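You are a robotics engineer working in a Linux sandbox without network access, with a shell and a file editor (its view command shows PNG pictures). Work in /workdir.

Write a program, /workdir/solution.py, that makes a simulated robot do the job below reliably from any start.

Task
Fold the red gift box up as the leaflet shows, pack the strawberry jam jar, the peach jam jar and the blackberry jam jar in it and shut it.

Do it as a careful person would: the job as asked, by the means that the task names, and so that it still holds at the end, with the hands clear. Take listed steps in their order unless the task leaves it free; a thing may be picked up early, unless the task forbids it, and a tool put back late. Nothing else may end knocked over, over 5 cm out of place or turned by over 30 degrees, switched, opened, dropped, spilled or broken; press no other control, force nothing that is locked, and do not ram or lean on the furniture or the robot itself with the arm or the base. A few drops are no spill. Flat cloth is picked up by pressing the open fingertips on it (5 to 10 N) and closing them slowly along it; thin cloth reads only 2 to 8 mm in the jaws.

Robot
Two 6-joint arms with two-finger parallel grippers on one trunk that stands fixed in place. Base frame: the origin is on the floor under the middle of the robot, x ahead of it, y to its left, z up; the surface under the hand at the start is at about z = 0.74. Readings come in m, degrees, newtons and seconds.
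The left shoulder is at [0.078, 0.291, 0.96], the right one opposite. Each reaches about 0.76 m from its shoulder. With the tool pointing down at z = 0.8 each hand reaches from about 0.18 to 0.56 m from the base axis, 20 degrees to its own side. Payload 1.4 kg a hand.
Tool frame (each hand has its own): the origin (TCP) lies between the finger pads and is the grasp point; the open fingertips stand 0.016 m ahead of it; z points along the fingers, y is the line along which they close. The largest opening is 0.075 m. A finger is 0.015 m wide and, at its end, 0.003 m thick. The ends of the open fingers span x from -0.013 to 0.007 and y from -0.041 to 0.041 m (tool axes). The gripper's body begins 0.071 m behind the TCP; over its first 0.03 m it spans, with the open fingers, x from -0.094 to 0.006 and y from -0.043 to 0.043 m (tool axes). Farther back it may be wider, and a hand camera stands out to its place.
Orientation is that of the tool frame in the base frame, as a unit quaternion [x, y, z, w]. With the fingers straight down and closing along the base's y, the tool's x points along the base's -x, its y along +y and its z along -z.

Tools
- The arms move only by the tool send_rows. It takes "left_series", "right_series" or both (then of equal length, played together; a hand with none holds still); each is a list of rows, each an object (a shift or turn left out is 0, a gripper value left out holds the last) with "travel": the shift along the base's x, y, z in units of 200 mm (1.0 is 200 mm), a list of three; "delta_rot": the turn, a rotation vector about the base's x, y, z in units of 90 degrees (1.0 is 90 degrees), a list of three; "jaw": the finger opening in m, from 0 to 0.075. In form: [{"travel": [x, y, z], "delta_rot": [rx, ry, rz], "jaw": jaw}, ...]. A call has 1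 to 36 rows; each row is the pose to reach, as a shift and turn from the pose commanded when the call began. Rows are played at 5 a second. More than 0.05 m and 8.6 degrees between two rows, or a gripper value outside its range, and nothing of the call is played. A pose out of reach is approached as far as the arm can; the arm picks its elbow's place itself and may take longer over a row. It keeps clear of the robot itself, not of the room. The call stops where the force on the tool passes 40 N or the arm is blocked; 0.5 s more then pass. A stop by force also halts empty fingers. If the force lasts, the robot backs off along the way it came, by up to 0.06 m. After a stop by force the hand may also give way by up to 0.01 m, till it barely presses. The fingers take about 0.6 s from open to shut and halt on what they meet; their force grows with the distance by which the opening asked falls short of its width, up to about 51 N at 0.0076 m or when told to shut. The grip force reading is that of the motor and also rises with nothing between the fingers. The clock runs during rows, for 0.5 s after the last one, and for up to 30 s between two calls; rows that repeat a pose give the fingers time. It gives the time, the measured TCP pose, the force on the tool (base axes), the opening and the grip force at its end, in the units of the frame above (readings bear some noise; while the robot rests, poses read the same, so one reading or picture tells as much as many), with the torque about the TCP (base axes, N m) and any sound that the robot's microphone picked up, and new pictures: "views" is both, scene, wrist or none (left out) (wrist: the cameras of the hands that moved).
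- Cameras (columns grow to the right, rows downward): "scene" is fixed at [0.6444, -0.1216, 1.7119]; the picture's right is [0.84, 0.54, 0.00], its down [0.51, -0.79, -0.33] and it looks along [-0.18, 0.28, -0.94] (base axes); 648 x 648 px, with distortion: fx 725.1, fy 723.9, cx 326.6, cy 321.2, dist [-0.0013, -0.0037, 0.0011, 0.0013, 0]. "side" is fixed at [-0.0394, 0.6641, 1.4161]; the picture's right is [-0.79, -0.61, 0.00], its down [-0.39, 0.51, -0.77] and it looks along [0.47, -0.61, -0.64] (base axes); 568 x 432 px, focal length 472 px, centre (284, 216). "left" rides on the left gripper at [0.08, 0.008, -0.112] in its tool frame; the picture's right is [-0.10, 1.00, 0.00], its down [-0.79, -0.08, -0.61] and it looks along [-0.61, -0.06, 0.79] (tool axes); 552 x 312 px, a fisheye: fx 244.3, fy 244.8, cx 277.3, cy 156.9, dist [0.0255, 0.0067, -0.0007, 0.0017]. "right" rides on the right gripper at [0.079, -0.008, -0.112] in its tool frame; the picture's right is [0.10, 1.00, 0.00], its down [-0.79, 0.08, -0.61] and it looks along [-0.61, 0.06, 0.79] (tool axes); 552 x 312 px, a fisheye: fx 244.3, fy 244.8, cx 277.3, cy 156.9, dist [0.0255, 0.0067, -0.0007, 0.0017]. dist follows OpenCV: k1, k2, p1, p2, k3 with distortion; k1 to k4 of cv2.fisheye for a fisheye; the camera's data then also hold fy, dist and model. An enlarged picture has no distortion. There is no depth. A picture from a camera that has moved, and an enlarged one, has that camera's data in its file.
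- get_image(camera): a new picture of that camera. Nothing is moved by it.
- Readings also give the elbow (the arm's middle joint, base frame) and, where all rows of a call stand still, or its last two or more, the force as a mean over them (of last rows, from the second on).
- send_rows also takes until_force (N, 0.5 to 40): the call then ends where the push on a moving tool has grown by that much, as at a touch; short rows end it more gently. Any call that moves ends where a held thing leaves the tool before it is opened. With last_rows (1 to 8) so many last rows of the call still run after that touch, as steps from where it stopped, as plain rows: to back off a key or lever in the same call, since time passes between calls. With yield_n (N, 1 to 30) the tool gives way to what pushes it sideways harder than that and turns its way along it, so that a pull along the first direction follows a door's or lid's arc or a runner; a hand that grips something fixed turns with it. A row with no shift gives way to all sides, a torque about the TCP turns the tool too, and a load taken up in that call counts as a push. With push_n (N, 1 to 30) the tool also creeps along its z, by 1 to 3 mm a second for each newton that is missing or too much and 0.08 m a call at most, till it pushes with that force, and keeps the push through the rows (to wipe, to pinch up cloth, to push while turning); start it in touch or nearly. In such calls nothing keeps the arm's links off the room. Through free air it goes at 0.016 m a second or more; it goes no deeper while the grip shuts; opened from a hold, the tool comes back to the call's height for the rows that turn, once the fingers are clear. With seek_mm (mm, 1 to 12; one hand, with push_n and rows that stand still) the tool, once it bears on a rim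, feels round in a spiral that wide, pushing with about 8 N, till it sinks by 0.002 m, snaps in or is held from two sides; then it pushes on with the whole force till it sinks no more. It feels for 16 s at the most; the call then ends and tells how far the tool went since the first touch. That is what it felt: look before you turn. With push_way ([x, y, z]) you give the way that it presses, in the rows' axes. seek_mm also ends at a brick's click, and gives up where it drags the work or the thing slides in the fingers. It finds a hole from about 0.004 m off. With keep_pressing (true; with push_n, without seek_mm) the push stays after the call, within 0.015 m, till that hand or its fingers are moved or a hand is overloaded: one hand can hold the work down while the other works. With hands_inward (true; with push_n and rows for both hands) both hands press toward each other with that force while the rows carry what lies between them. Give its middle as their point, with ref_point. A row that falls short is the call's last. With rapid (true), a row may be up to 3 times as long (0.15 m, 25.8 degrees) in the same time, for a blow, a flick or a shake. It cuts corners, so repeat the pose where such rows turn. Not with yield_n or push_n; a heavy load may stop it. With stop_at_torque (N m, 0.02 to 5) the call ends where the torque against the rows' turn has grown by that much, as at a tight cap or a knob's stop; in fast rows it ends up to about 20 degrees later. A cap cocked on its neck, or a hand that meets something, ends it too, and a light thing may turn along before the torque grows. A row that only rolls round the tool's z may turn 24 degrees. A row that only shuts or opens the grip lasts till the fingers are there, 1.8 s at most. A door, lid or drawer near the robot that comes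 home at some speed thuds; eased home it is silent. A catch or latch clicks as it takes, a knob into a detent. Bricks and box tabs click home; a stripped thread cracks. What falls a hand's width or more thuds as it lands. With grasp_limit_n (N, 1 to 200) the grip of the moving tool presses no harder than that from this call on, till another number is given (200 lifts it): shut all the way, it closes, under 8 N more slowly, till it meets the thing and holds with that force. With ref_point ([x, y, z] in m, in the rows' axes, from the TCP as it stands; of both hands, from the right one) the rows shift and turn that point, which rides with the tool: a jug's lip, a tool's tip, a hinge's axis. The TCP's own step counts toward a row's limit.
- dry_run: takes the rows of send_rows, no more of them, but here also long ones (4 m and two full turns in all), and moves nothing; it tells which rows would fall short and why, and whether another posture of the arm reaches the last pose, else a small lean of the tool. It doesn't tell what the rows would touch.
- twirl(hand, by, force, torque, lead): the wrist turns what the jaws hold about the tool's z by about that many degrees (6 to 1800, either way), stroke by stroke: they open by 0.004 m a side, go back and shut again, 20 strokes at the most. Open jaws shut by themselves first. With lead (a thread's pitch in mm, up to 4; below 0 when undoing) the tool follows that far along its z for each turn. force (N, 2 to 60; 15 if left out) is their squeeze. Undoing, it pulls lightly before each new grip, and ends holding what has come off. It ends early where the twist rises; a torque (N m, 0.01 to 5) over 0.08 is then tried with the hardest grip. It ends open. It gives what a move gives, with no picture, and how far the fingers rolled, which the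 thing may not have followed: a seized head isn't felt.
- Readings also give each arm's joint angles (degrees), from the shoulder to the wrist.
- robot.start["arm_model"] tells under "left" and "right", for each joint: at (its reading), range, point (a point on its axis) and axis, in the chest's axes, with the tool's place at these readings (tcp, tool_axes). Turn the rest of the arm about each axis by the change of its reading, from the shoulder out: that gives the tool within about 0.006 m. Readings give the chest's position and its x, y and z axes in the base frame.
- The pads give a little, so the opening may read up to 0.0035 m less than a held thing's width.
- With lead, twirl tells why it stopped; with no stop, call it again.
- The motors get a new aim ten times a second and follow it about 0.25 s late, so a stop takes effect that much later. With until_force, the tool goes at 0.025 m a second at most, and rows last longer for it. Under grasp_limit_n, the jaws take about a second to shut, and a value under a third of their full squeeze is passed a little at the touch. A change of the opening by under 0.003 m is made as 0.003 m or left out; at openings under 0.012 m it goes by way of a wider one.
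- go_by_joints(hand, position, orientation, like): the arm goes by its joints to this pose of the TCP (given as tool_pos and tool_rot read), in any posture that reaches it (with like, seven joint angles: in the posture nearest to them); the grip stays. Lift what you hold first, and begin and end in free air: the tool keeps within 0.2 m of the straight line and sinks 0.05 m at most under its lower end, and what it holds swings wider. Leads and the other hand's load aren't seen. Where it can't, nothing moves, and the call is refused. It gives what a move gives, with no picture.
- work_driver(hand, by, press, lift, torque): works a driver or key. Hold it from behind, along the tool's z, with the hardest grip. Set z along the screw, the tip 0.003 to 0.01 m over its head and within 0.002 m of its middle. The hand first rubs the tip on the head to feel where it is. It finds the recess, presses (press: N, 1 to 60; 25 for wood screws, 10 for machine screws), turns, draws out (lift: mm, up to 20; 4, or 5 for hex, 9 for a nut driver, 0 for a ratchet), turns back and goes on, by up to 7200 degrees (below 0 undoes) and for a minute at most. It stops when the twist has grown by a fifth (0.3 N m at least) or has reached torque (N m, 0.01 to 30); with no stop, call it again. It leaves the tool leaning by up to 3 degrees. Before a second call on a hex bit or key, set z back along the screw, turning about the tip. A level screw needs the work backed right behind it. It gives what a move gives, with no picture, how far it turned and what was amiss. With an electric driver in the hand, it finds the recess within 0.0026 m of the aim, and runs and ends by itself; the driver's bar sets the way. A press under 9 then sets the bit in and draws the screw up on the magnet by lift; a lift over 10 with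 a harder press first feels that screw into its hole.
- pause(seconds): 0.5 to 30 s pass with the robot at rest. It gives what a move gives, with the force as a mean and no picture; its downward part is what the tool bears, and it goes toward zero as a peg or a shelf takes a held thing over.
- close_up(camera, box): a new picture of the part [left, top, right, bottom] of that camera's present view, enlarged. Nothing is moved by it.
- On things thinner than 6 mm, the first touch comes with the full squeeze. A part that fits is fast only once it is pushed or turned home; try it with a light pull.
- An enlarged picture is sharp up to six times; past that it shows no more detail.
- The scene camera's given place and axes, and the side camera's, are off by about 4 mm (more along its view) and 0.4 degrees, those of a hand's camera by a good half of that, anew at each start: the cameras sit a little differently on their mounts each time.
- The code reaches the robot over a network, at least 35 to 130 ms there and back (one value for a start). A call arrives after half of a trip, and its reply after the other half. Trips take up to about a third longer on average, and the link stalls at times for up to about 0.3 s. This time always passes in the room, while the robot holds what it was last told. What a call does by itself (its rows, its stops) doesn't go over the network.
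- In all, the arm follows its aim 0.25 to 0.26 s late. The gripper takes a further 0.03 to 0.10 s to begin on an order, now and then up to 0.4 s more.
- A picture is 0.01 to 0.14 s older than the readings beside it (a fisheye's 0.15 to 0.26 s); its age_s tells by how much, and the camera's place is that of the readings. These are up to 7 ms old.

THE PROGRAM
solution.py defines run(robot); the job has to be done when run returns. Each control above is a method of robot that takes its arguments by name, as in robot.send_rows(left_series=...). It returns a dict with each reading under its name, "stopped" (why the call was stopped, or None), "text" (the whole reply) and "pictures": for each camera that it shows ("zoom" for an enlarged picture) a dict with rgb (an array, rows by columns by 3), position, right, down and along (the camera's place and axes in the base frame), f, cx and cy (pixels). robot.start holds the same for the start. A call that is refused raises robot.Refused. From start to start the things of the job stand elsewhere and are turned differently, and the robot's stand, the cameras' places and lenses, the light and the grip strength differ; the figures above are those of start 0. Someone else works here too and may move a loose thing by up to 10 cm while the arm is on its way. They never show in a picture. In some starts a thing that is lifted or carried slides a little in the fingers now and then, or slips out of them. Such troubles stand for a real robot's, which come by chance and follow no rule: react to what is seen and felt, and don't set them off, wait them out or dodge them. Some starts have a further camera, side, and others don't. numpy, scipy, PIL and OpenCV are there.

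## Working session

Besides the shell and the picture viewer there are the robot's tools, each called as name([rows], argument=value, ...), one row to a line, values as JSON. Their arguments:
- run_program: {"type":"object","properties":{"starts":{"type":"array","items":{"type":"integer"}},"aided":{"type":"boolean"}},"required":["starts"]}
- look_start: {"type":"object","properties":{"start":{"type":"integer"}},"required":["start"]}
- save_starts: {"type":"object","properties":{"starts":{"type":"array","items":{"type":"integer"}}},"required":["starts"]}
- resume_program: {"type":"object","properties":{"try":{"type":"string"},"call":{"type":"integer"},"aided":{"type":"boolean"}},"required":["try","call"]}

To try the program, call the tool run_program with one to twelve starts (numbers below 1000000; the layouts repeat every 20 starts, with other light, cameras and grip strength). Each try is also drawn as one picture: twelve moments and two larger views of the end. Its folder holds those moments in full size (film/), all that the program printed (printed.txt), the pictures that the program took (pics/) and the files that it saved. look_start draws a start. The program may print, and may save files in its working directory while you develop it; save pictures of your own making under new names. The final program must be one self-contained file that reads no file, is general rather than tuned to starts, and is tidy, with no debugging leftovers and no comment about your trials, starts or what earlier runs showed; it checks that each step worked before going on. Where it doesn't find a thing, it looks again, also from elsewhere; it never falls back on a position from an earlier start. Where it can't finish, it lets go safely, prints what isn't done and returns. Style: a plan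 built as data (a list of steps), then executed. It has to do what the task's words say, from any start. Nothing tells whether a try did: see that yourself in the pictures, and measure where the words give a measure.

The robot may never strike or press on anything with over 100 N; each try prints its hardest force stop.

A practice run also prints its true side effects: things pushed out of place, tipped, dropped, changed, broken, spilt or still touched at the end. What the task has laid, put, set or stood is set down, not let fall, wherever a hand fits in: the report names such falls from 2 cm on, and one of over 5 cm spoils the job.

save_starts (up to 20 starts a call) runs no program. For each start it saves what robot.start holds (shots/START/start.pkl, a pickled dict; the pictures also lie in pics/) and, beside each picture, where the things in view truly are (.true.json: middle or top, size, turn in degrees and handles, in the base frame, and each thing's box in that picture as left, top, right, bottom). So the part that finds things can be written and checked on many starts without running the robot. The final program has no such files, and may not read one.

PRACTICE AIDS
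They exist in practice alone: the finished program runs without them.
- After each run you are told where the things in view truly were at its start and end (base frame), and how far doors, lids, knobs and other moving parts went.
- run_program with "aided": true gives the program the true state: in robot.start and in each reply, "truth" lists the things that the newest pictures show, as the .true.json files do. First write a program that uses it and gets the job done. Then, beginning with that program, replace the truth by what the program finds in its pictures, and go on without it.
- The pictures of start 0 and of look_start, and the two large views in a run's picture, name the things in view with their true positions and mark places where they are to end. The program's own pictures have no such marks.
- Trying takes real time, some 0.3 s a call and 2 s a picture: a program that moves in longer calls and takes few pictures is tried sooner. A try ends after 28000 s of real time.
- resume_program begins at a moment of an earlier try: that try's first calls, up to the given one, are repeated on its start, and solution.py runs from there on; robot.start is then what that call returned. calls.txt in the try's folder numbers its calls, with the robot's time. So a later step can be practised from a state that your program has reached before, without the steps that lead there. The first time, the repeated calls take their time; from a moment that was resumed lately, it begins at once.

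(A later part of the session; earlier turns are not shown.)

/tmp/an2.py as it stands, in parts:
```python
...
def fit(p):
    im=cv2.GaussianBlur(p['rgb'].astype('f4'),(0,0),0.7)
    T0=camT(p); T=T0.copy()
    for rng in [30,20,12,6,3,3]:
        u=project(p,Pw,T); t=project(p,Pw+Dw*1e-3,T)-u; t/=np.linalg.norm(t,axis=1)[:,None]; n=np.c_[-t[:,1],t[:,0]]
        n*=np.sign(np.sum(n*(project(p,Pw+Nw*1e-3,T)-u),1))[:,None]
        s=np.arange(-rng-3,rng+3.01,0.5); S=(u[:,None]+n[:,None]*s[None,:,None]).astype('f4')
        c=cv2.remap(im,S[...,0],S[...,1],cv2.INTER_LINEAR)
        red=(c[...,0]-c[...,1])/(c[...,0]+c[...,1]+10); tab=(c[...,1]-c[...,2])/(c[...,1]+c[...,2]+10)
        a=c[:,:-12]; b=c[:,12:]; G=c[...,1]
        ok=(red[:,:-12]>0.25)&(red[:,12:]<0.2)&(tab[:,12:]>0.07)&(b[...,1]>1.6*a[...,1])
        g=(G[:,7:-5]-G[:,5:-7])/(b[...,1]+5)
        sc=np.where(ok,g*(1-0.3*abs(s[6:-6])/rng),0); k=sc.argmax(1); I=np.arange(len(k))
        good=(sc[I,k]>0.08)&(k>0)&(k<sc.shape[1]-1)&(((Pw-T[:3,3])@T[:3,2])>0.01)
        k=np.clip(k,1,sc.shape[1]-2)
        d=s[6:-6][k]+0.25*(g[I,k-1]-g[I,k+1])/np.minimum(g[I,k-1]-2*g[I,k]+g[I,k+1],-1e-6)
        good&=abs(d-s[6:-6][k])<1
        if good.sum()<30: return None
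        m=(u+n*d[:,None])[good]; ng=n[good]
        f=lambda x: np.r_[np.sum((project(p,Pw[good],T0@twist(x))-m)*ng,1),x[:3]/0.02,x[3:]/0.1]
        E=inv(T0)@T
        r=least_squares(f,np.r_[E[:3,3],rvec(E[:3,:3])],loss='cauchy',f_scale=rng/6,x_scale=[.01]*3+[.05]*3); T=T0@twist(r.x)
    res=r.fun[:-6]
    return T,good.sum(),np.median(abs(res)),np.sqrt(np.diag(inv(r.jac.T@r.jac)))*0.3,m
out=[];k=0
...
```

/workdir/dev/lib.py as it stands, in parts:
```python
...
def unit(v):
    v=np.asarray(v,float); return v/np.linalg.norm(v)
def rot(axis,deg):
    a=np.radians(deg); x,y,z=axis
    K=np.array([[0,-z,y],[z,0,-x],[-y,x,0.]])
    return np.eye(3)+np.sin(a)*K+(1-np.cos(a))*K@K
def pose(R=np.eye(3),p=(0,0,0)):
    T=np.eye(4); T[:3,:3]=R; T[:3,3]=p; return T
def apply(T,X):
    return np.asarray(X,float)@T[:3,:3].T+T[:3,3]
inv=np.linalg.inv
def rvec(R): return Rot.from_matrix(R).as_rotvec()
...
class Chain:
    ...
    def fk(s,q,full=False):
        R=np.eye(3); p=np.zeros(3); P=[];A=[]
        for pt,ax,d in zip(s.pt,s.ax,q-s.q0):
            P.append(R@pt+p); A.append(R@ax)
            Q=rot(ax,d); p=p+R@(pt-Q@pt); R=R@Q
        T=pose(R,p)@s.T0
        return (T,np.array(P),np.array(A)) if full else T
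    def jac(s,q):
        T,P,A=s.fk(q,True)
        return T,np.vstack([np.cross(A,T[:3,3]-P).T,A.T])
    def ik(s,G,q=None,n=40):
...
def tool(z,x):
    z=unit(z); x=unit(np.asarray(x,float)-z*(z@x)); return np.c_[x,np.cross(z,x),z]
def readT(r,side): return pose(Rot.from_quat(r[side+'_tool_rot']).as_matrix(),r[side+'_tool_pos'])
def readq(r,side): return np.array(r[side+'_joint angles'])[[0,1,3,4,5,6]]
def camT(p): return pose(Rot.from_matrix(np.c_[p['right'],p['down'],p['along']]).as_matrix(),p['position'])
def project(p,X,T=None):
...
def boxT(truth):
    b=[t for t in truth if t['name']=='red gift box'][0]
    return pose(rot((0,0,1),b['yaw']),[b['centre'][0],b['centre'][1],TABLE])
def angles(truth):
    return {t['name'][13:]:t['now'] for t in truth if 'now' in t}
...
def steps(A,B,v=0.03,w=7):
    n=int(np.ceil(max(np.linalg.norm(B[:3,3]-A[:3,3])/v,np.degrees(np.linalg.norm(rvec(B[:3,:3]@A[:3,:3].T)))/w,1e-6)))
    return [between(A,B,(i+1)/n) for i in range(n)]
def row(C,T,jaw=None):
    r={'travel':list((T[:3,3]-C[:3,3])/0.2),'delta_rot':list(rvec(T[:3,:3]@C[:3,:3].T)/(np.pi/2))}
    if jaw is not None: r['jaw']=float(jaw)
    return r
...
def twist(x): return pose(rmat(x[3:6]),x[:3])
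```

View /tmp/a.png

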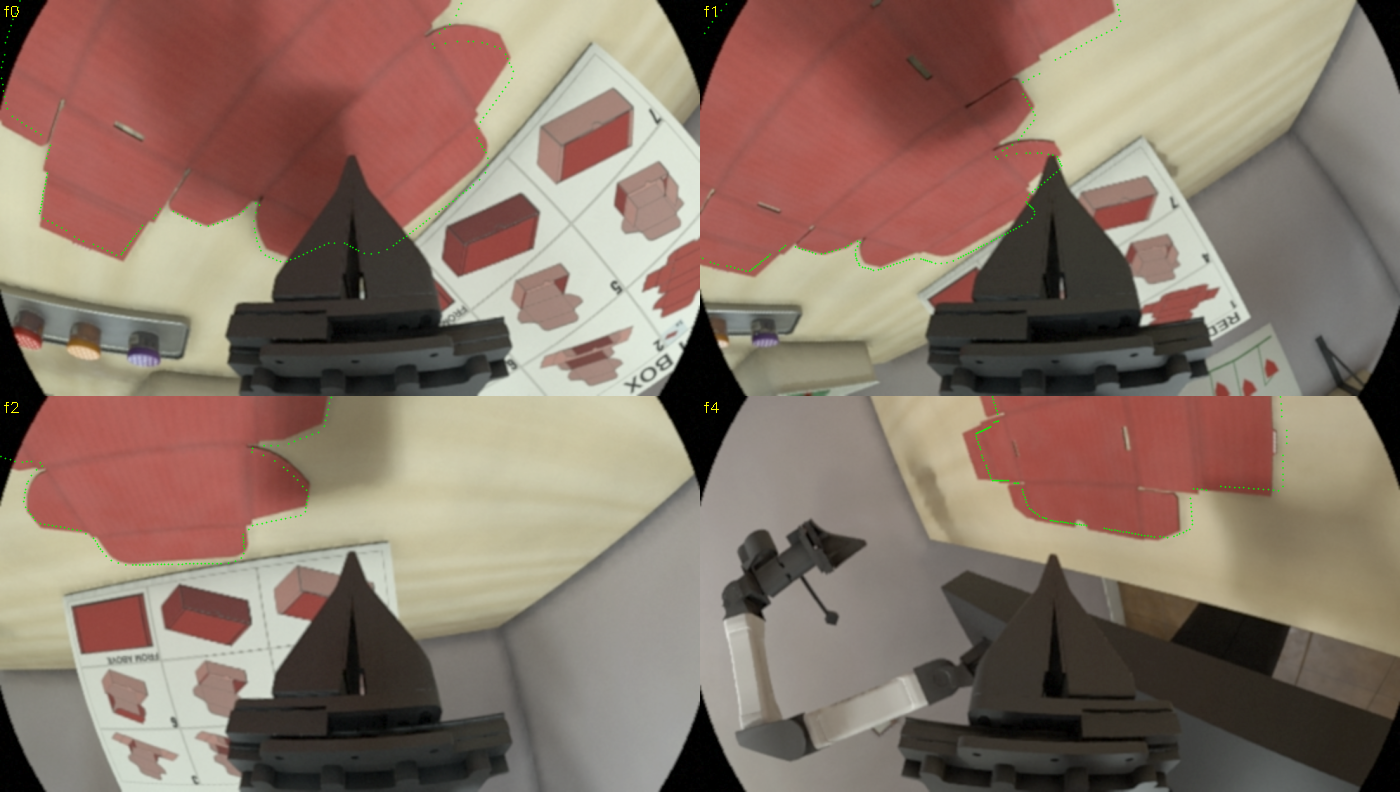

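```bash
cd /workdir; cat >> dev/lib.py <<'E'
def gauss_newton(f,x,scale,prior,n=5,x0=0):
    x=np.array(x,float); prior=np.asarray(prior,float)
    for _ in range(n):
        r=f(x); J=np.array([(f(x+d)-r)/1e-5 for d in np.eye(len(x))*1e-5]).T
        w=1/(1+(r/scale)**2)/scale**2
        H=J.T@(J*w[:,None])+np.diag(prior**-2)
        x=x-np.linalg.solve(H,J.T@(w*r)+(x-x0)/prior**2)
    return x,f(x),inv(H)
E
python3 - <<'E'
s=open('/tmp/an2.py').read()
s=s.replace("f=lambda x: np.r_[np.sum((project(p,Pw[good],T0@twist(x))-m)*ng,1),x[:3]/0.02,x[3:]/0.1]","f=lambda x: np.sum((project(p,Pw[good],T0@twist(x))-m)*ng,1)")
s=s.replace("r=least_squares(f,np.r_[E[:3,3],rvec(E[:3,:3])],loss='cauchy',f_scale=rng/6,x_scale=[.01]*3+[.05]*3); T=T0@twist(r.x)","x,res,cov=gauss_newton(f,np.r_[E[:3,3],rvec(E[:3,:3])],rng/5,[.01]*3+[.06]*3); T=T0@twist(x)")
s=s.replace("    res=r.fun[:-6]\n","").replace("np.sqrt(np.diag(inv(r.jac.T@r.jac)))*0.3","np.sqrt(np.diag(cov))").replace("b[...,1]>1.6*a","b[...,1]>1.4*a").replace("tab[:,12:]>0.07","tab[:,12:]>0.04")
open('/tmp/an2.py','w').write(s)
E
python3 /tmp/an2.py
```

```text
 taken
left 143 0.13 dp [ 0.6 -4.5  1.6] drot [ 0.8 -2.7 -2.3] sd [0.5 0.4 0.2]
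left 149 0.16 dp [-2.2  0.7  1. ] drot [ 2.4 -2.4 -2. ] sd [1.1 0.7 0.7]
left 151 0.13 dp [-3.1  1.2 -1.7] drot [ 2.6 -2.6 -2. ] sd [0.6 0.6 0.3]
left 260 0.17 dp [-0.3 -5.   4.7] drot [ 1.2 -2.5 -1.2] sd [0.4 0.5 0.2]
left 143 0.13 dp [-0.5 -1.1 -3.9] drot [ 0.7 -3.9 -1.7] sd [0.7 1.  0.4]
left 145 0.12 dp [ 0.3 -5.9 -0.4] drot [-0.2 -3.8 -2.3] sd [0.8 0.7 0.8]
left 172 0.14 dp [ 0.1 -5.2 -3.4] drot [ 0.2 -3.7 -2.2] sd [0.3 0.5 0.4]
left 223 0.15 dp [ 1.5 -0.2  1.8] drot [ 2.1 -2.8 -2.2] sd [0.4 0.3 0.3]
left 107 0.08 dp [-3.7 -8.   4.2] drot [ 0.7 -3.  -2.1] sd [1.3 0.6 0.3]
left 171 0.1 dp [-0.7 -0.   0.1] drot [ 1.6 -3.3 -1.5] sd [0.5 0.6 0.2]
left 124 0.1 dp [-1.6 -4.5  2.7] drot [ 0.9 -3.7 -0.9] sd [0.9 1.  1.3]
left 81 0.09 dp [-1.5 -3.   5.1] drot [ 0.4 -4.3 -0.6] sd [1.4 0.6 0.6]
right 161 0.15 dp [ 1.6 -4.1 -3.4] drot [-1.1 -0.2  1.2] sd [0.5 0.5 0.2]
right 167 0.12 dp [ 2.  -8.  -6.3] drot [-1.7  1.   1.9] sd [0.4 0.3 0.3]
right 190 0.14 dp [ 1.9 -3.8 -5.1] drot [-2.2  1.4  2.2] sd [0.4 0.6 0.2]
right 233 0.14 dp [ 6.  -2.8 -3.4] drot [-1.1  1.5  1.2] sd [0.4 0.4 0.3]
right 167 0.1 dp [ 2.3 -0.7 -5.7] drot [-2.7 -0.4  1.8] sd [0.7 1.2 1.2]
right 272 0.14 dp [ 3.9 -5.3 -7.5] drot [-2.7  0.2  2.3] sd [0.8 1.  0.4]
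right 216 0.13 dp [ 0.6 -0.7 -5.7] drot [-2.  -0.   2.1] sd [0.8 0.9 0.4]
right 145 0.13 dp [ 1.1 -1.6 -6.9] drot [-2.  -0.1  1.8] sd [1.5 1.  0.5]
right 155 0.14 dp [ 2.  -2.3 -1.9] drot [-2.3  0.7  1.5] sd [0.5 1.1 1.2]
right 194 0.12 dp [ 0.1  0.3 -2.5] drot [-2.1  0.6  1.9] sd [0.6 1.  0.9]
right 284 0.12 dp [ 6.2 -3.2 -3.4] drot [-3.8  0.1  1. ] sd [0.6 0.6 0.7]
right 222 0.12 dp [ 2.6 -3.  -4.9] drot [-2.4  0.5  1.9] sd [0.8 1.  0.8]
72
[[-0.1006 -0.7876 -0.6079  0.079 ]
 [ 0.9949 -0.0807 -0.0601  0.0082]
 [-0.0017 -0.6109  0.7917 -0.1111]
 [ 0.      0.      0.      1.    ]] [[ 0.095  -0.7876 -0.6088  0.0792]
 [ 0.9955  0.0746  0.059  -0.0083]
 [-0.001  -0.6117  0.7911 -0.1122]
 [ 0.      0.      0.      1.    ]]
```

```bash
cd /workdir; cat > /tmp/an3.py <<'E'
import sys; sys.path.insert(0,'/workdir/dev')
from lib import *
start,log=pickle.load(open('/workdir/runs/004_start10/log.pkl','rb'))
out=pickle.load(open('/tmp/fit10.pkl','rb'))
np.set_printoptions(precision=2,suppress=True,linewidth=200)
def grav(ch,q):
    T,P,A=ch.fk(q,True)
    ms=[(1.47,(P[1]+P[2])/2,1),(0.98,(P[2]+P[3])/2,2),(0.47,(P[3]+P[4])/2,3),(0.4,P[5],4),(0.7,apply(T,[-0.035,0,-0.11]),5)]
    return np.array([sum(m*9.81*A[j]@np.cross(c-P[j],[0,0,-1]) for m,c,k in ms if k>=j) for j in range(6)])
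for h in ('left','right'):
    ch=Chain(start,h); O=[o for o in out if o[0]==h]
    D=[]
    for _,C,r,Tt,n,med,sd,M in O:
        Tr=readT(r,h); q=ch.ik(Tr,readq(r,h))[0]; qc=ch.ik(C,q)[0]; T,J=ch.jac(q)
        e=np.r_[Tt[:3,3]-Tr[:3,3],rvec(Tt[:3,:3]@Tr[:3,:3].T)]
        D.append((q,qc-q,grav(ch,q),J,e,Tr))
    W=np.array([1,1,1,.15,.15,.15])*1e3
    def design(d,feats):
        q,dq,g,J,e,Tr=d; cols=[J]
        R=Tr[:3,:3]; Z=np.zeros((3,3))
        if 'tool' in feats: cols.append(np.block([[R,Z],[Z,R]]))
        if 'base' in feats:
            p=Tr[:3,3]-ch.pt[0]; K=np.array([[0,-p[2],p[1]],[p[2],0,-p[0]],[-p[1],p[0],0]]); cols.append(np.block([[np.eye(3),-K],[Z,np.eye(3)]]))
        if 'grav' in feats: cols.append((J*g)[:,1:])
        if 'sg' in feats: cols.append((J*np.tanh(g/0.05))[:,3:])
        if 'back' in feats: cols.append(J*np.clip(dq/0.6,-1,1))
        if 'gain' in feats: cols.append(J*np.radians(q-q.mean()*0-ch.q0))
        if 'sin' in feats: cols.append(J*np.cos(np.radians(q-ch.q0)))
        return np.hstack(cols)*W[:,None]
    for feats in [(),('tool',),('tool','base'),('tool','grav'),('tool','back'),('tool','gain'),('tool','grav','back'),('tool','grav','back','gain'),('tool','grav','back','sg'),('tool','base','grav','back'),('tool','base','grav','back','gain','sg')]:
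        A=np.vstack([design(d,feats) for d in D]); b=np.concatenate([d[4]*W for d in D])
        x=np.linalg.solve(A.T@A+np.eye(A.shape[1])*1e3,A.T@b); res=(A@x-b).reshape(-1,6)
        print(h,feats,'rms mm',res[:,:3].std(0),'deg',np.degrees(res[:,3:].std(0)/150))
        if feats in [('tool','grav','back'),('tool','base','grav','back','gain','sg')]: print('    ',np.degrees(x))
    for d in D[:12]: print(np.degrees(np.linalg.solve(d[3],d[4])),d[1],d[2])
E
python3 /tmp/an3.py
```

```text
left () rms mm [1.74 2.13 2.19] deg [0.37 0.32 0.23]
left ('tool',) rms mm [1.53 1.58 1.46] deg [0.36 0.27 0.24]
left ('tool', 'base') rms mm [1.01 1.   0.59] deg [0.19 0.12 0.23]
left ('tool', 'grav') rms mm [1.4  1.41 1.13] deg [0.42 0.3  0.24]
left ('tool', 'back') rms mm [1.29 1.45 1.48] deg [0.38 0.27 0.18]
left ('tool', 'gain') rms mm [1.39 1.41 1.16] deg [0.41 0.29 0.23]
left ('tool', 'grav', 'back') rms mm [1.19 1.35 1.14] deg [0.41 0.3  0.18]
     [ 1.35 -1.65  2.11 -3.23  1.71 -0.66 -0.12  0.01 -0.26 -0.5  -0.25  0.66  0.11  0.01 -0.26 -0.32 -0.23 -0.2  -0.11 -0.08 -0.01 -0.08 -0.02]
left ('tool', 'grav', 'back', 'gain') rms mm [1.24 1.24 1.14] deg [0.41 0.31 0.21]
left ('tool', 'grav', 'back', 'sg') rms mm [1.2  1.34 1.14] deg [0.41 0.3  0.18]
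left ('tool', 'base', 'grav', 'back') rms mm [0.66 0.49 0.5 ] deg [0.12 0.14 0.15]
left ('tool', 'base', 'grav', 'back', 'gain', 'sg') rms mm [0.62 0.48 0.51] deg [0.1  0.12 0.12]
     [ 0.17 -0.02  0.47 -1.59  1.17 -1.   -0.13  0.01 -0.08 -0.36 -0.34  1.   -0.43 -0.15 -0.17 -0.09 -1.25 -0.17  0.07  0.   -0.11 -0.44  0.01 -0.62  0.06  0.22 -0.22 -0.06 -0.04 -0.01 -0.13 -0.05 -0.25
 -0.31 -0.26 -0.52 -0.26  0.09]
[ 1.35 -1.55  2.61 -3.27  1.86 -1.25] [ 0.84  1.24 -1.    0.03  1.02  1.44] [ 0.   10.42  4.89  0.24 -0.12  0.01]
[ 1.26 -1.68  2.39 -3.81  2.48 -0.9 ] [ 0.48 -1.49  0.95 -0.78 -0.72  0.98] [ 0.    8.7   4.73  0.34  0.29 -0.03]
[ 1.7  -2.    2.71 -3.31  1.94 -0.82] [-0.16  1.12 -1.43  0.79  0.51 -0.62] [ 0.    9.03  4.77  0.22 -0.01  0.  ]
[ 1.   -2.41  1.34 -1.08  1.81 -1.62] [-0.3  -0.6   0.77 -0.87 -0.78  0.74] [ 0.    3.49  4.86  0.48  0.2  -0.02]
[ 1.09 -1.59  2.63 -3.13  2.21 -1.24] [ 0.26  1.08 -0.26 -0.19  0.73 -0.37] [ 0.   10.48  5.17  0.27  0.11 -0.01]
[ 2.18 -1.3   0.72 -0.91  2.87 -0.43] [ 0.93 -0.11 -0.16 -0.18  1.1  -0.15] [ 0.    3.01  5.1   0.71 -0.08 -0.02]
[ 0.42 -1.92  2.15 -2.47  1.4  -2.1 ] [-0.06  0.3  -0.69  0.52 -0.72 -0.37] [ 0.    6.34  4.12  0.29  0.3  -0.03]
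[ 1.92 -1.45  1.16 -1.89  2.91 -0.59] [ 0.5  -0.41 -1.34  0.74  0.6  -0.46] [ 0.    4.75  5.18  0.66  0.06 -0.02]
[ 1.22 -2.    2.27 -2.39  1.73 -1.31] [-0.53  1.23 -1.41  0.71  0.35  0.33] [ 0.    8.15  5.03  0.28  0.01 -0.  ]
[ 2.91 -0.52  0.31 -0.11  2.94  1.16] [ 0.62 -1.39  0.94 -0.11  1.04 -0.69] [ 0.    2.89  4.93  0.45 -0.31  0.03]
[ 3.59 -0.62  0.58 -0.84  3.64  1.03] [ 0.12 -0.51  0.68 -0.8  -0.71 -0.88] [ 0.    1.77  4.93  0.65 -0.28  0.04]
[ 1.69 -2.13  2.53 -2.92  1.95 -0.94] [-0.33  1.04 -1.12  0.52 -0.55  0.59] [ 0.    8.06  4.96  0.14 -0.06  0.01]
right () rms mm [1.6  1.72 2.04] deg [0.35 0.25 0.29]
right ('tool',) rms mm [1.49 1.78 1.93] deg [0.32 0.25 0.28]
right ('tool', 'base') rms mm [1.   0.98 1.12] deg [0.3  0.16 0.19]
right ('tool', 'grav') rms mm [1.16 1.76 1.77] deg [0.39 0.22 0.27]
right ('tool', 'back') rms mm [1.44 1.64 1.84] deg [0.33 0.26 0.28]
right ('tool', 'gain') rms mm [1.28 1.43 1.9 ] deg [0.38 0.21 0.3 ]
right ('tool', 'grav', 'back') rms mm [1.17 1.67 1.7 ] deg [0.38 0.24 0.28]
     [-0.77  0.71 -1.86  1.35 -0.35 -1.39 -0.02 -0.06  0.17 -0.26  0.26 -1.39  0.01  0.23  0.41  0.15 -0.34  0.01 -0.05 -0.05  0.18 -0.07 -0.1 ]
right ('tool', 'grav', 'back', 'gain') rms mm [1.07 1.42 1.6 ] deg [0.35 0.25 0.3 ]
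right ('tool', 'grav', 'back', 'sg') rms mm [1.18 1.67 1.69] deg [0.38 0.24 0.27]
right ('tool', 'base', 'grav', 'back') rms mm [0.72 0.82 1.07] deg [0.27 0.16 0.18]
right ('tool', 'base', 'grav', 'back', 'gain', 'sg') rms mm [0.63 0.73 1.07] deg [0.25 0.16 0.18]
     [-0.05  0.2  -0.35  1.25 -0.85 -1.02 -0.03 -0.03 -0.05 -0.32 -0.03 -1.02  0.38  0.08 -0.12 -0.72 -0.81 -0.05  0.    0.1  -0.19  0.69  0.    0.23 -0.01  0.06 -0.11 -0.09 -0.05  0.01 -0.06 -0.03 -0.3
  0.19 -0.18 -0.43  0.25 -0.01]
[-0.54  0.84 -1.48  2.45  0.09 -2.53] [ 0.12  1.07 -0.09 -0.27 -1.08  0.28] [ 0.    8.8   4.68  0.72  0.32 -0.04]
[-0.89  1.24 -0.7   1.59 -0.34 -3.02] [-0.04  0.66 -0.49  0.76  0.61 -0.24] [ 0.   11.59  5.68  0.77  0.16 -0.03]
[-0.72  1.56 -1.78  2.72 -0.12 -3.07] [-0.53 -2.04  1.2   0.6  -1.01 -0.84] [ 0.    9.4   4.24  0.36  0.3  -0.04]
[-1.01  1.   -0.36  0.43 -0.39 -3.09] [ 0.49  1.   -0.65  0.25  0.87  0.69] [ 0.    9.1   4.82  0.5  -0.09 -0.01]
[-0.63  1.41 -1.45  2.64 -0.44 -3.15] [-0.3   1.23 -1.29  1.3  -0.79 -0.76] [0.   9.96 4.92 0.87 0.13 0.03]
[-0.86  1.41 -1.17  1.59 -0.11 -2.36] [ 0.13  1.32 -0.78  0.41  0.59 -0.57] [ 0.   12.47  5.19  0.14 -0.08  0.  ]
[-0.39  1.67 -1.28  1.51 -0.3  -2.64] [-0.56 -1.51  1.08 -0.57  0.82  0.35] [ 0.    9.6   5.15  0.25 -0.15  0.02]
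[-0.64  1.72 -1.84  2.63 -0.2  -3.01] [-0.48  1.13 -0.63 -0.81 -1.09 -0.54] [ 0.   10.84  5.25  0.44  0.21 -0.02]
[-1.12  1.37 -0.52  1.16 -0.68 -3.22] [ 11.84  16.26 -25.43  14.59  33.    42.52] [ 0.   10.97  5.43  1.05  0.02 -0.03]
[-0.88  2.22 -2.51  2.16  0.03 -2.15] [  3.53  -7.71   9.59 -26.17  -2.36  35.87] [ 0.   10.71  4.65 -0.39 -0.02 -0.02]
[-0.47  2.27 -2.82  2.37  0.29 -2.24] [ -0.94  27.96 -39.35 -28.33  -3.79 133.5 ] [ 0.   10.93  4.71 -0.37 -0.01 -0.02]
[-4.05  0.04  0.92 -1.29 -1.89 -6.15] [-29.95  73.59 -38.52 -40.12 -60.54  83.86] [ 0.   -1.74  5.88  0.8  -0.26  0.02]
```

```bash
cd /workdir; cat >> dev/lib.py <<'E'
def gravity(T,P,A):
    c=np.array([(P[1]+P[2])/2,(P[2]+P[3])/2,(P[3]+P[4])/2,P[5],apply(T,[-0.035,0,-0.11])]); m=np.array([1.47,0.98,0.47,0.4,0.7])*9.81
    out=np.zeros(6)
    for j in range(1,6):
        s=(m[j-1:,None]*(c[j-1:]-P[j])).sum(0); out[j]=A[j][1]*s[0]-A[j][0]*s[1]
    return out
E
cat > /tmp/an4.py <<'E'
import sys; sys.path.insert(0,'/workdir/dev')
from lib import *
start,log=pickle.load(open('/workdir/runs/004_start10/log.pkl','rb'))
np.set_printoptions(precision=2,suppress=True,linewidth=200)
seen=set()
for i,(h,kind,C,r,p) in enumerate(log):
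    for l in r['text'].split('\n'):
        k=l.split(':')[0]
        if k not in r and 'joints allow' not in l and l not in seen: seen.add(l); print(i,h,kind,l[:300])
for h in ('left','right'):
    ch=Chain(start,h); L=[l for l in log if l[0]==h and l[1]!='pic']; D=[];E=[]
    for a,b,c in zip(L,L[1:],L[2:]):
        q=ch.ik(readT(c[3],h),readq(c[3],h))[0]; qc=ch.ik(c[2],q)[0]
        if abs(qc-q).max()>4: break
        T,J=ch.jac(q); E.append(np.r_[qc-q,J.T@np.r_[c[3][h+'_wrist_force'],c[3][h+'_torque']]])
        if c[1]=='pause':
            qp=ch.ik(steps(a[2],c[2],0.04)[-3:][0],qc)[0]
            D.append((qc-q,qc-qp,gravity(*ch.fk(q,True)),q))
    D=np.array(D);E=np.array(E); print(h,len(D))
    for j in range(6):
        m=abs(D[:,1,j])>2.0; s=np.sign(D[m,1,j]); g=D[m,2,j]
        A=np.c_[s,s*abs(g),np.ones(len(s)),g]; y=D[m,0,j]; x=np.linalg.solve(A.T@A+np.eye(4)*.02,A.T@y)
        k=np.polyfit(np.radians(E[:,j]),E[:,6+j],1)
        print(j,m.sum(),x,'res',(A@x-y).std().round(2),'mean b',(y*s).mean().round(2),(y*s).std().round(2),'kp',k,'res',(np.polyval(k,np.radians(E[:,j]))-E[:,6+j]).std().round(2))
E
python3 /tmp/an4.py
```

```text
left 35
0 28 [0.29 0.   0.05 0.  ] res 0.19 mean b 0.28 0.2 kp [-21.48   0.04] res 0.23
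1 26 [ 0.01  0.14 -0.35  0.02] res 0.28 mean b 0.97 0.35 kp [10.35  0.04] res 0.42
2 29 [-0.01  0.21 -0.13 -0.02] res 0.36 mean b 1.01 0.43 kp [-65.39  -0.08] res 0.47
3 25 [0.43 0.78 0.01 0.02] res 0.37 mean b 0.84 0.41 kp [19.13  0.01] res 0.59
4 22 [ 0.54  0.92  0.08 -0.13] res 0.15 mean b 0.66 0.19 kp [-0.83 -0.03] res 0.14
5 32 [ 0.68  0.7   0.06 -1.49] res 0.19 mean b 0.7 0.21 kp [-3.16 -0.  ] res 0.09
right 4
0 2 [ 0.24  0.   -0.28  0.  ] res 0.0 mean b 0.24 0.28 kp [4.83 0.12] res 0.48
1 3 [ 0.98 -0.05  0.98 -0.05] res 0.17 mean b 0.96 0.23 kp [3.41 0.27] res 0.24
2 4 [ 1.09  0.01 -1.02  0.26] res 0.26 mean b 0.91 0.34 kp [-65.97   0.46] res 0.45
3 4 [-0.05  0.66 -0.05  0.66] res 0.24 mean b 0.73 0.38 kp [18.64  0.12] res 0.81
4 4 [ 0.71  0.19  0.03 -0.77] res 0.03 mean b 0.82 0.14 kp [-5.15 -0.01] res 0.25
5 3 [ 0.74  0.04 -0.06  0.11] res 0.03 mean b 0.77 0.06 kp [-3.09 -0.09] res 0.14
```

```bash
cd /workdir; cat > /tmp/an5.py <<'E'
import sys; sys.path.insert(0,'/workdir/dev')
from lib import *
start,log=pickle.load(open('/workdir/runs/004_start10/log.pkl','rb'))
np.set_printoptions(precision=1,suppress=True,linewidth=200)
h='right';ch=Chain(start,h);n=0
for i,(hh,kind,C,r,p) in enumerate(log):
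    if hh==h and kind=='move':
        T=readT(r,h); n+=1
        if n<14: print(i,r['clock'],r['stopped'],(T[:3,3]-C[:3,3])*1e3,np.degrees(rvec(T[:3,:3]@C[:3,:3].T)),readq(r,h),ch.ik(C,readq(r,h))[0],[k for k in r if k not in start],r['text'][-120:].replace('\n','|') if n in(6,7,8) else '')
E
python3 /tmp/an5.py
```

```text
324 318.9 None [-6.7 -7.7 -1.8] [-2.7 -0.6  1.6] [ 21.8  28.8 114.   11.5  52.6  74.5] [ 22.1  30.  113.8   7.7  50.9  78. ] ["right joints allow a turn about the tool's z of"] 
327 322.1 None [ 2.2  7.8 12. ] [ 3.6 -0.2  0.4] [58.7 43.6 76.  29.5 75.3 79.1] [59.  44.7 75.  32.7 77.  78.8] ["right joints allow a turn about the tool's z of"] 
330 325.4 None [ 2.7  5.4 -9.8] [-2.3  0.7 -2.8] [ 44.6  37.2 106.8  22.3  56.4  21.3] [ 44.1  35.2 108.   23.1  54.6  17.6] ["right joints allow a turn about the tool's z of"] 
333 329.4 None [0.7 3.4 6. ] [ 2.  -0.   2.2] [ 44.9  29.9 105.8  26.1 104.7  69.8] [ 45.5  31.2 105.   27.7 107.   72.1] ["right joints allow a turn about the tool's z of"] 
336 335.6 None [1.7 0.8 6.7] [ 0.9 -0.6 -2.6] [ 48.5  36.2 104.8   4.9  67.3 -68.4] [ 48.2  37.5 103.5   7.   65.8 -71.2] ["right joints allow a turn about the tool's z of"] 
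339 338.6 None [ 3.5 12.8  6. ] [ 4.6 -0.7 -0.9] [ 55.1  58.3  53.9  62.2  90.9 -76.9] [ 55.4  60.1  52.1  66.3  92.9 -77.7] ["right joints allow a turn about the tool's z of"] : [50.0, -40.0]|chest position: [-0.0001, -0.0001, 0.96]|chest axes: [[1.0, 0.0, 0.0], [0.0, 1.0, 0.0], [0.0, 0.0, 1.0]]
378 372.1 None [-2.9  5.8 -5.4] [-0.8  1.7  3.1] [ 54.8  31.5  88.4  51.3 105.5  -7.2] [ 54.2  30.   89.5  50.8 106.7  -4.8] ["right joints allow a turn about the tool's z of"] [120.0, -110.0]|chest position: [-0.0001, -0.0001, 0.96]|chest axes: [[1.0, 0.0, 0.0], [0.0, 1.0, 0.0], [0.0, 0.0, 1.0]]
381 375.3 None [-2.1 -8.3  1.6] [-2.7 -1.2 -1.2] [ 51.8  41.   82.5  40.8  64.7 -18.2] [ 51.3  42.2  81.4  39.6  61.8 -19.2] ["right joints allow a turn about the tool's z of"] [140.0, -100.0]|chest position: [-0.0001, -0.0001, 0.96]|chest axes: [[1.0, 0.0, 0.0], [0.0, 1.0, 0.0], [0.0, 0.0, 1.0]]
384 378.9 None [ 10.2 -78.5  10.8] [-8.7  0.8 40.2] [63.8 40.6 93.9  3.  91.5 39.9] [ 75.7  56.9  68.3  17.5 124.8  82.9] ['right hand out of reach, approached as far as the arm can', "right joints allow a turn about the tool's z of"] 
387 383.9 None [ 13.3 -72.4   3.8] [-16.3  11.7  30.9] [ 56.4  45.3  66.6  84.9  86.  -56.9] [ 60.   37.6  76.2  59.3  84.3 -22.5] ["right joints allow a turn about the tool's z of"] 
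390 386.2 None [ -67.4 -242.8   51.6] [ -9.4  -6.  132.6] [ 56.   47.   62.5  86.8  85.1 -55. ] [55.1 74.9 23.1 58.5 81.3 78.8] ['right hand out of reach, approached as far as the arm can', "right joints allow a turn about the tool's z of"] 
393 390.8 None [ -52.6 -205.8   46.9] [-39.4 -82.8  69. ] [  79.7  -63.   163.1   49.8  118.1 -111.7] [ 49.6  10.  124.8  10.4  57.5 -29.7] ['right hand out of reach, approached as far as the arm can', "right joints allow a turn about the tool's z of"] 
432 422.3 None [-205.4 -242.    82.9] [-29.9 -62.7  32.4] [  76.8  -61.1  165.4   46.   117.9 -114.4] [ 40.   39.8  89.6  27.3  55.7 -85.5] ['right hand out of reach, approached as far as the arm can', "right joints allow a turn about the tool's z of"] 
```

```bash
cd /workdir
cat > dev/arm.py <<'E'
PRIOR=np.r_[[.008]*3,[.02]*3,[.035]*6,np.radians([.08,.1,.8,.8,.8]),np.radians([.15]*6),[.002]*3,[.015]*3]
class Arm:
    def __init__(s,start,side):
        s.side=side; s.ch=Chain(start,side); s.cal=np.zeros(len(PRIOR)); s.cmd=readT(start,side); s.q=readq(start,side); s.dir=np.zeros(6)
        s.mount=inv(s.cmd)@camT(start['pictures'][side]); s.jaw=0.075; s.goal=s.q.copy()
    def true(s,q,d=None,cal=None):
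        c=s.cal if cal is None else cal; d=s.dir if d is None else d
        g=gravity(*s.ch.fk(q,True))-[0,8,5,0,0,0]
        T=s.ch.fk(q+np.degrees(c[6:12]+np.r_[0,c[12:17]*g[1:]]+c[17:23]*d))
        o=pose(p=s.ch.pt[0])
        return o@twist(c[:6])@inv(o)@T@twist(c[23:29])
    def solve(s,G,q,d=None):
        for _ in range(3):
            q,e=s.ch.ik(G@inv(s.true(q,d))@s.ch.fk(q),q)
        return q,e
    def band(s,q):
        g=abs(gravity(*s.ch.fk(q,True)))
        return np.array([.35,.1,.1,.43,.54,.68])+g*[0,.125,.185,.78,.9,.7]
    def plan(s,poses):
        q=s.goal; d=s.dir.copy(); out=[]
        for G in poses:
            n,e=s.solve(G,q,d)
            if e>1e-3: print('IK miss',s.side,e,n)
            d=np.clip(d+(n-q)/0.12,-1,1); q=n
            out.append((s.ch.fk(q+d*s.band(q)),q,d))
        return out
    def update(s,r):
        s.q=s.ch.ik(readT(r,s.side),readq(r,s.side),4)[0]
    @property
    def T(s): return s.true(s.q)
    @property
    def aim(s): return s.true(s.goal)
TIP=np.array([0,0,0.016])
def at(tip,R,pt=TIP): return pose(R,np.asarray(tip)-R@pt)
def lean(toward,tilt,cam):
    h=unit([toward[0],toward[1],0]); Q=rot(np.cross(h,(0,0,1)),tilt)
    return Q@tool((0,0,-1),[cam[0],cam[1],0])
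class Ctl:
    def __init__(s,robot):
        s.robot=robot; s.arm={h:Arm(robot.start,h) for h in ('left','right')}; s.last=robot.start
    def move(s,paths,jaw={},v=0.02,w=5,settle=2,**kw):
        P={}
        for h,W in paths.items():
            a=s.arm[h]; T=a.aim; seq=[]
            for G in W: seq+=steps(T,G,v,w); T=G
            P[h]=seq
        n=max(map(len,P.values()))+settle
        P={h:s.arm[h].plan(seq+[seq[-1]]*(n-len(seq))) for h,seq in P.items()}
        for h in jaw: s.arm[h].jaw=jaw[h]
        for i in range(0,n,36):
            r=s.robot.send_rows(**{h+'_series':[row(s.arm[h].cmd,T,s.arm[h].jaw) for T,_,_ in P[h][i:i+36]] for h in P},**(kw if i+36>=n else {}))
            for h in P:
                a=s.arm[h]; a.cmd,a.goal,a.dir=P[h][i:i+36][-1]
            for a in s.arm.values(): a.update(r)
            odd=[k for k in r if 'out of reach' in k]
            if r['stopped'] or odd: print('ODD',r['stopped'],odd)
        s.last=r
        return r
E
cat > /tmp/cal.py <<'E'
import sys; sys.path.insert(0,'/workdir/dev')
exec(open('/workdir/dev/lib.py').read()); exec(open('/workdir/dev/arm.py').read())
import pickle
start,log=pickle.load(open('/workdir/runs/004_start10/log.pkl','rb')); start['pictures']=pickle.load(open('/workdir/shots/10/start.pkl','rb'))['pictures']
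out=pickle.load(open('/tmp/fit10.pkl','rb')); cal={}
for h in ('left','right'):
    a=Arm(start,h); O=[]
    for _,C,r,Tt,n,med,sd,M in [o for o in out if o[0]==h]:
        q=a.ch.ik(readT(r,h),readq(r,h))[0]; d=a.ch.ik(C,q)[0]-q
        if q[1]>0: O.append((q,np.clip(d/0.6,-1,1)*(abs(d).max()<4),Tt))
    def f(c):
        return np.concatenate([np.r_[(T:=a.true(q,d,c))[:3,3]-G[:3,3],0.15*rvec(T[:3,:3]@G[:3,:3].T)] for q,d,G in O])
    x,res,cov=gauss_newton(f,a.cal,0.001,PRIOR); print(h,res.reshape(-1,6).std(0)*1e3,'\n',x); cal[h]=x
pickle.dump(cal,open('/workdir/dev/cal10.pkl','wb'))
E
python3 /tmp/cal.py
cat > dev/e2.py <<'E'
def run(robot):
    c=Ctl(robot); cal=pickle.load(open('/workdir/dev/cal10.pkl','rb'))
    for h in cal: c.arm[h].cal=cal[h]
    B=boxT(robot.start['truth']); RB=B[:3,:3]; L,R=c.arm['left'],c.arm['right']
    def P(x,y,z,o): return at(apply(B,np.array([x,y,z])/1000),RB@o)
    k=[0]
    def rep(n,pic=None):
        r=c.last
        if pic:
            r2=robot.get_image(camera=pic); cv2.imwrite(f'p{k[0]:02d}_{n}.png',r2['pictures'][pic]['rgb'][:,:,::-1]); k[0]+=1; t=r2['truth']
        else: t=r['truth']
        b=[x for x in t if x['name']=='red gift box']
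        print(n,*[f"{h[0]} {np.round(apply(inv(B)@c.arm[h].T,TIP)*1e3,1)} F{r[h+'_wrist_force']}" for h in c.arm],{a:v for a,v in angles(t).items() if abs(v)>0.5},b and (b[0]['centre'],b[0]['yaw'],b[0]['tilt']))
    oR=lean((-1,0),40,(1,0)); oL=lean((0,1),20,(-1,0))
    c.move({'right':[P(70,10,100,oR),P(70,10,20,oR)],'left':[P(-40,-120,100,oL),P(-40,-120,20,oL)]},jaw={'left':0,'right':0},v=0.03)
    rep('above','scene')
    for z in (10,5,0,-5,-10,-20):
        c.move({'right':[P(70,10,z,oR)]},v=0.005); rep(f'r{z}')
    for z in (10,5,2,-1,-4):
        c.move({'left':[P(-40,-120,z,oL)]},v=0.005); rep(f'l{z}')
    rep('down','left')
    for y in (-112,-108,-104,-100,-96):
        c.move({'left':[P(-40,y,-4,oL)]},v=0.003); rep(f'y{y}')
    rep('edge','left')
    for y,z in ((-96,2),(-96,8),(-94,14),(-88,22),(-75,30),(-60,35),(-50,38)):
        c.move({'left':[P(-40,y,z,oL)]},v=0.004); rep(f'up{z}','left')
    c.move({'left':[P(-40,-120,40,oL)]},v=0.01); rep('back','left')
    robot.pause(seconds=5); rep('wait','scene')
E
cat dev/lib.py dev/arm.py dev/e2.py > solution.py
```

```text
left [0.5558 0.5336 0.4763 0.2812 0.309  0.3718] 
 [-0.0068 -0.0034 -0.003  -0.0019 -0.0215 -0.0013  0.004   0.0072  0.0121 -0.0386  0.0208 -0.0303  0.0013  0.0004  0.0026  0.0073  0.0007 -0.0036 -0.0008 -0.0005 -0.0001 -0.002  -0.0008 -0.002
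 -0.0004 -0.0018 -0.0056 -0.0044  0.0065]
right [0.7815 0.8573 0.6046 0.4088 0.2584 0.4701] 
 [ 0.007   0.0009 -0.0006 -0.0085 -0.014  -0.0011 -0.0033  0.0109  0.0083  0.0142 -0.0137 -0.0295  0.0001  0.0005  0.0063  0.0035 -0.0003 -0.0034 -0.0009 -0.0006 -0.0002 -0.0007 -0.0003 -0.0005
  0.0003 -0.0009 -0.0034 -0.0011 -0.006 ]
```

run_program(starts=[10], aided=true)

```text
start 10: the program ran to its end; ended at 48 s after 38 calls; force stops 0; side effects: none; picture: runs/005_start10/film.png
truly, at the start (base frame, m): red gift box middle [0.349, 0.135, 0.741], turned -94.0 degrees; strawberry jam jar middle [0.284, -0.252, 0.761], turned -77.0 degrees; red gift box inside top [0.353, 0.135, 0.743], turned -94.0 degrees; peach jam jar middle [0.357, -0.235, 0.761], turned -77.0 degrees; blackberry jam jar middle [0.43, -0.218, 0.761], turned -77.0 degrees; tasting jar tray middle [0.357, -0.235, 0.746], turned -77.0 degrees; red gift box front wall middle [0.274, 0.14, 0.741], turned to 0.0 degrees (shut 90.0, open 0.0); red gift box right front ear middle [0.268, 0.033, 0.741], turned to -0.0 degrees (shut 90.0, open 0.0); red gift box right outer wall middle [0.341, 0.015, 0.741], turned to -0.0 degrees (shut 90.0, open 0.0); red gift box right inner wall middle [0.336, -0.049, 0.741], turned to -0.0 degrees (shut 90.0, open 0.0); red gift box back wall middle [0.425, 0.13, 0.741], turned to -0.0 degrees (shut 90.0, open 0.0); red gift box right wall top middle [0.338, -0.017, 0.741], turned to -0.0 degrees (shut 90.0, open 0.0); red gift box right back ear middle [0.415, 0.022, 0.741], turned to 0.0 degrees (shut 90.0, open 0.0); red gift box left front ear middle [0.283, 0.247, 0.741], turned to -0.0 degrees (shut 90.0, open 0.0); red gift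 box left outer wall middle [0.358, 0.255, 0.741], turned to -0.0 degrees (shut 90.0, open 0.0); red gift box left back ear middle [0.43, 0.237, 0.741], turned to 0.0 degrees (shut 90.0, open 0.0)
truly, at the end (base frame, m): red gift box middle [0.349, 0.135, 0.741], turned -94.0 degrees; strawberry jam jar middle [0.284, -0.252, 0.761], turned -77.0 degrees; red gift box inside top [0.353, 0.135, 0.743], turned -94.0 degrees; peach jam jar middle [0.357, -0.235, 0.761], turned -77.0 degrees; blackberry jam jar middle [0.43, -0.218, 0.761], turned -77.0 degrees; red gift box right outer wall middle [0.341, 0.015, 0.741], turned to -0.0 degrees (shut 90.0, open 0.0); red gift box right back ear middle [0.415, 0.022, 0.741], turned to 0.0 degrees (shut 90.0, open 0.0); red gift box right wall top middle [0.338, -0.017, 0.741], turned to -0.0 degrees (shut 90.0, open 0.0); red gift box right front ear middle [0.268, 0.033, 0.741], turned to -0.0 degrees (shut 90.0, open 0.0); red gift box right inner wall middle [0.336, -0.049, 0.741], turned to -0.0 degrees (shut 90.0, open 0.0); red gift box back wall middle [0.425, 0.13, 0.741], turned to -0.0 degrees (shut 90.0, open 0.0); red gift box front wall middle [0.274, 0.14, 0.741], turned to 0.0 degrees (shut 90.0, open 0.0); red gift box right lid wing middle [0.491, 0.024, 0.741], turned to 0.0 degrees (shut 90.0, open 0.0); red gift box left front ear middle [0.283, 0.247, 0.741], turned to -0.0 degrees (shut 90.0, open 0.0); red gift box lid middle [0.498, 0.124, 0.741], turned to -0.0 degrees (shut 90.0, open 0.0); red gift box left outer wall middle [0.358, 0.255, 0.741], turned to -0.0 degrees (shut 90.0, open 0.0)
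truly, parts that move: red gift box front wall turns from 90 (shut) to 0 (open) degrees: 0 at the start, 0 to 0 on the way, 0 at the end; red gift box right front ear turns from 90 (shut) to 0 (open) degrees: -0 at the start, -0 to -0 on the way, -0 at the end; red gift box right outer wall turns from 90 (shut) to 0 (open) degrees: -0 at the start, -0 to -0 on the way, -0 at the end; red gift box right inner wall turns from 90 (shut) to 0 (open) degrees: -0 at the start, -0 to -0 on the way, -0 at the end; red gift box back wall turns from 90 (shut) to 0 (open) degrees: -0 at the start, -0 to -0 on the way, -0 at the end; red gift box right wall top turns from 90 (shut) to 0 (open) degrees: -0 at the start, -0 to -0 on the way, -0 at the end; red gift box right back ear turns from 90 (shut) to 0 (open) degrees: 0 at the start, 0 to 0 on the way, 0 at the end; red gift box left front ear turns from 90 (shut) to 0 (open) degrees: -0 at the start, -0 to -0 on the way, -0 at the end
.8 10.9 30.8] F[0.2, -1.0, 2.8] {} ([0.349, 0.135, 0.741], -94.0, 0)
l5 l [ -39.5 -120.6   79.9] F[0.5, 0.0, 2.1] r [69.8 10.8 30.7] F[-0.7, 0.2, 1.0] {} ([0.349, 0.135, 0.741], -94.0, 0)
l2 l [ -39.5 -120.8   77. ] F[-0.3, 0.1, 2.4] r [69.9 10.7 30.5] F[-0.1, -0.6, 1.8] {} ([0.349, 0.135, 0.741], -94.0, 0)
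l-1 l [ -39.2 -120.4   74.1] F[0.7, 0.1, 2.9] r [69.9 10.6 30.4] F[0.0, -0.8, 2.2] {} ([0.349, 0.135, 0.741], -94.0, 0)
l-4 l [ -39.8 -120.8   71.3] F[0.3, -0.5, 2.2] r [70.  10.5 30.3] F[-0.4, -0.9, 1.4] {} ([0.349, 0.135, 0.741], -94.0, 0)
down l [ -39.8 -120.8   71.3] F[0.3, -0.5, 2.2] r [70.  10.5 30.3] F[-0.4, -0.9, 1.4] {} ([0.349, 0.135, 0.741], -94.0, 0)
y-112 l [ -42.  -113.1   65.8] F[-3.6, 1.8, 0.2] r [70.1 10.4 30. ] F[-0.2, -0.2, 1.9] {} ([0.349, 0.135, 0.741], -94.0, 0)
y-108 l [ -41.4 -110.3   65.6] F[-2.6, 1.9, 0.3] r [70.1 10.3 29.9] F[-0.9, -1.0, 2.0] {} ([0.349, 0.135, 0.741], -94.0, 0)
y-104 l [ -42.8 -107.    66.4] F[-3.4, 1.4, -0.1] r [70.1 10.2 29.8] F[-0.3, -1.0, 1.5] {} ([0.349, 0.135, 0.741], -94.0, 0)
y-100 l [ -43.3 -102.9   66.1] F[-3.6, 1.2, 0.4] r [70.2 10.1 29.6] F[0.6, -0.2, 2.2] {} ([0.349, 0.135, 0.741], -94.0, 0)
y-96 l [-42.6 -99.7  66.1] F[-2.3, 1.9, 0.5] r [70.2 10.  29.5] F[-0.5, -0.4, 1.7] {} ([0.349, 0.135, 0.741], -94.0, 0)
edge l [-42.6 -99.7  66.1] F[-2.3, 1.9, 0.5] r [70.2 10.  29.5] F[-0.5, -0.4, 1.7] {} ([0.349, 0.135, 0.741], -94.0, 0)
up2 l [-40.4 -97.5  72.8] F[-0.8, -0.7, -2.2] r [70.   9.6 29.2] F[0.3, -0.2, 1.3] {} ([0.349, 0.135, 0.741], -94.0, 0)
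up8 l [-39.9 -96.8  78.2] F[-1.0, -0.3, -2.7] r [70.   9.5 29.1] F[0.4, -0.3, 1.7] {} ([0.349, 0.135, 0.741], -94.0, 0)
up14 l [-39.3 -95.1  85.2] F[-1.4, -1.1, -3.3] r [70.1  9.4 28.9] F[-0.1, -0.8, 2.0] {} ([0.349, 0.135, 0.741], -94.0, 0)
up22 l [-40.1 -88.7  92.9] F[-0.8, -0.5, -3.1] r [70.2  9.3 28.8] F[0.7, -0.1, 1.8] {} ([0.349, 0.135, 0.741], -94.0, 0)
up30 l [-37.7 -72.9 105.2] F[-2.8, 1.3, -1.3] r [70.2  9.6 28.8] F[-0.2, -1.3, 1.5] {} ([0.349, 0.135, 0.741], -94.0, 0)
up35 l [-41.7 -61.5 105.4] F[-2.9, 1.7, 0.5] r [70.2  9.5 28.7] F[-0.7, -0.1, 1.5] {} ([0.349, 0.135, 0.741], -94.0, 0)
up38 l [-40.2 -51.5 109.5] F[-2.2, 0.9, -0.9] r [70.2  9.4 28.6] F[-1.6, 0.2, 1.7] {} ([0.349, 0.135, 0.741], -94.0, 0)
back l [ -40.2 -120.1  115.6] F[3.0, -1.8, 1.3] r [70.3  9.3 28.4] F[-0.6, -1.5, 2.6] {} ([0.349, 0.135, 0.741], -94.0, 0)
wait l [ -40.2 -120.1  115.6] F[3.0, -1.8, 1.3] r [70.3  9.3 28.4] F[-0.6, -1.5, 2.6] {} ([0.349, 0.135, 0.741], -94.0, 0)
```

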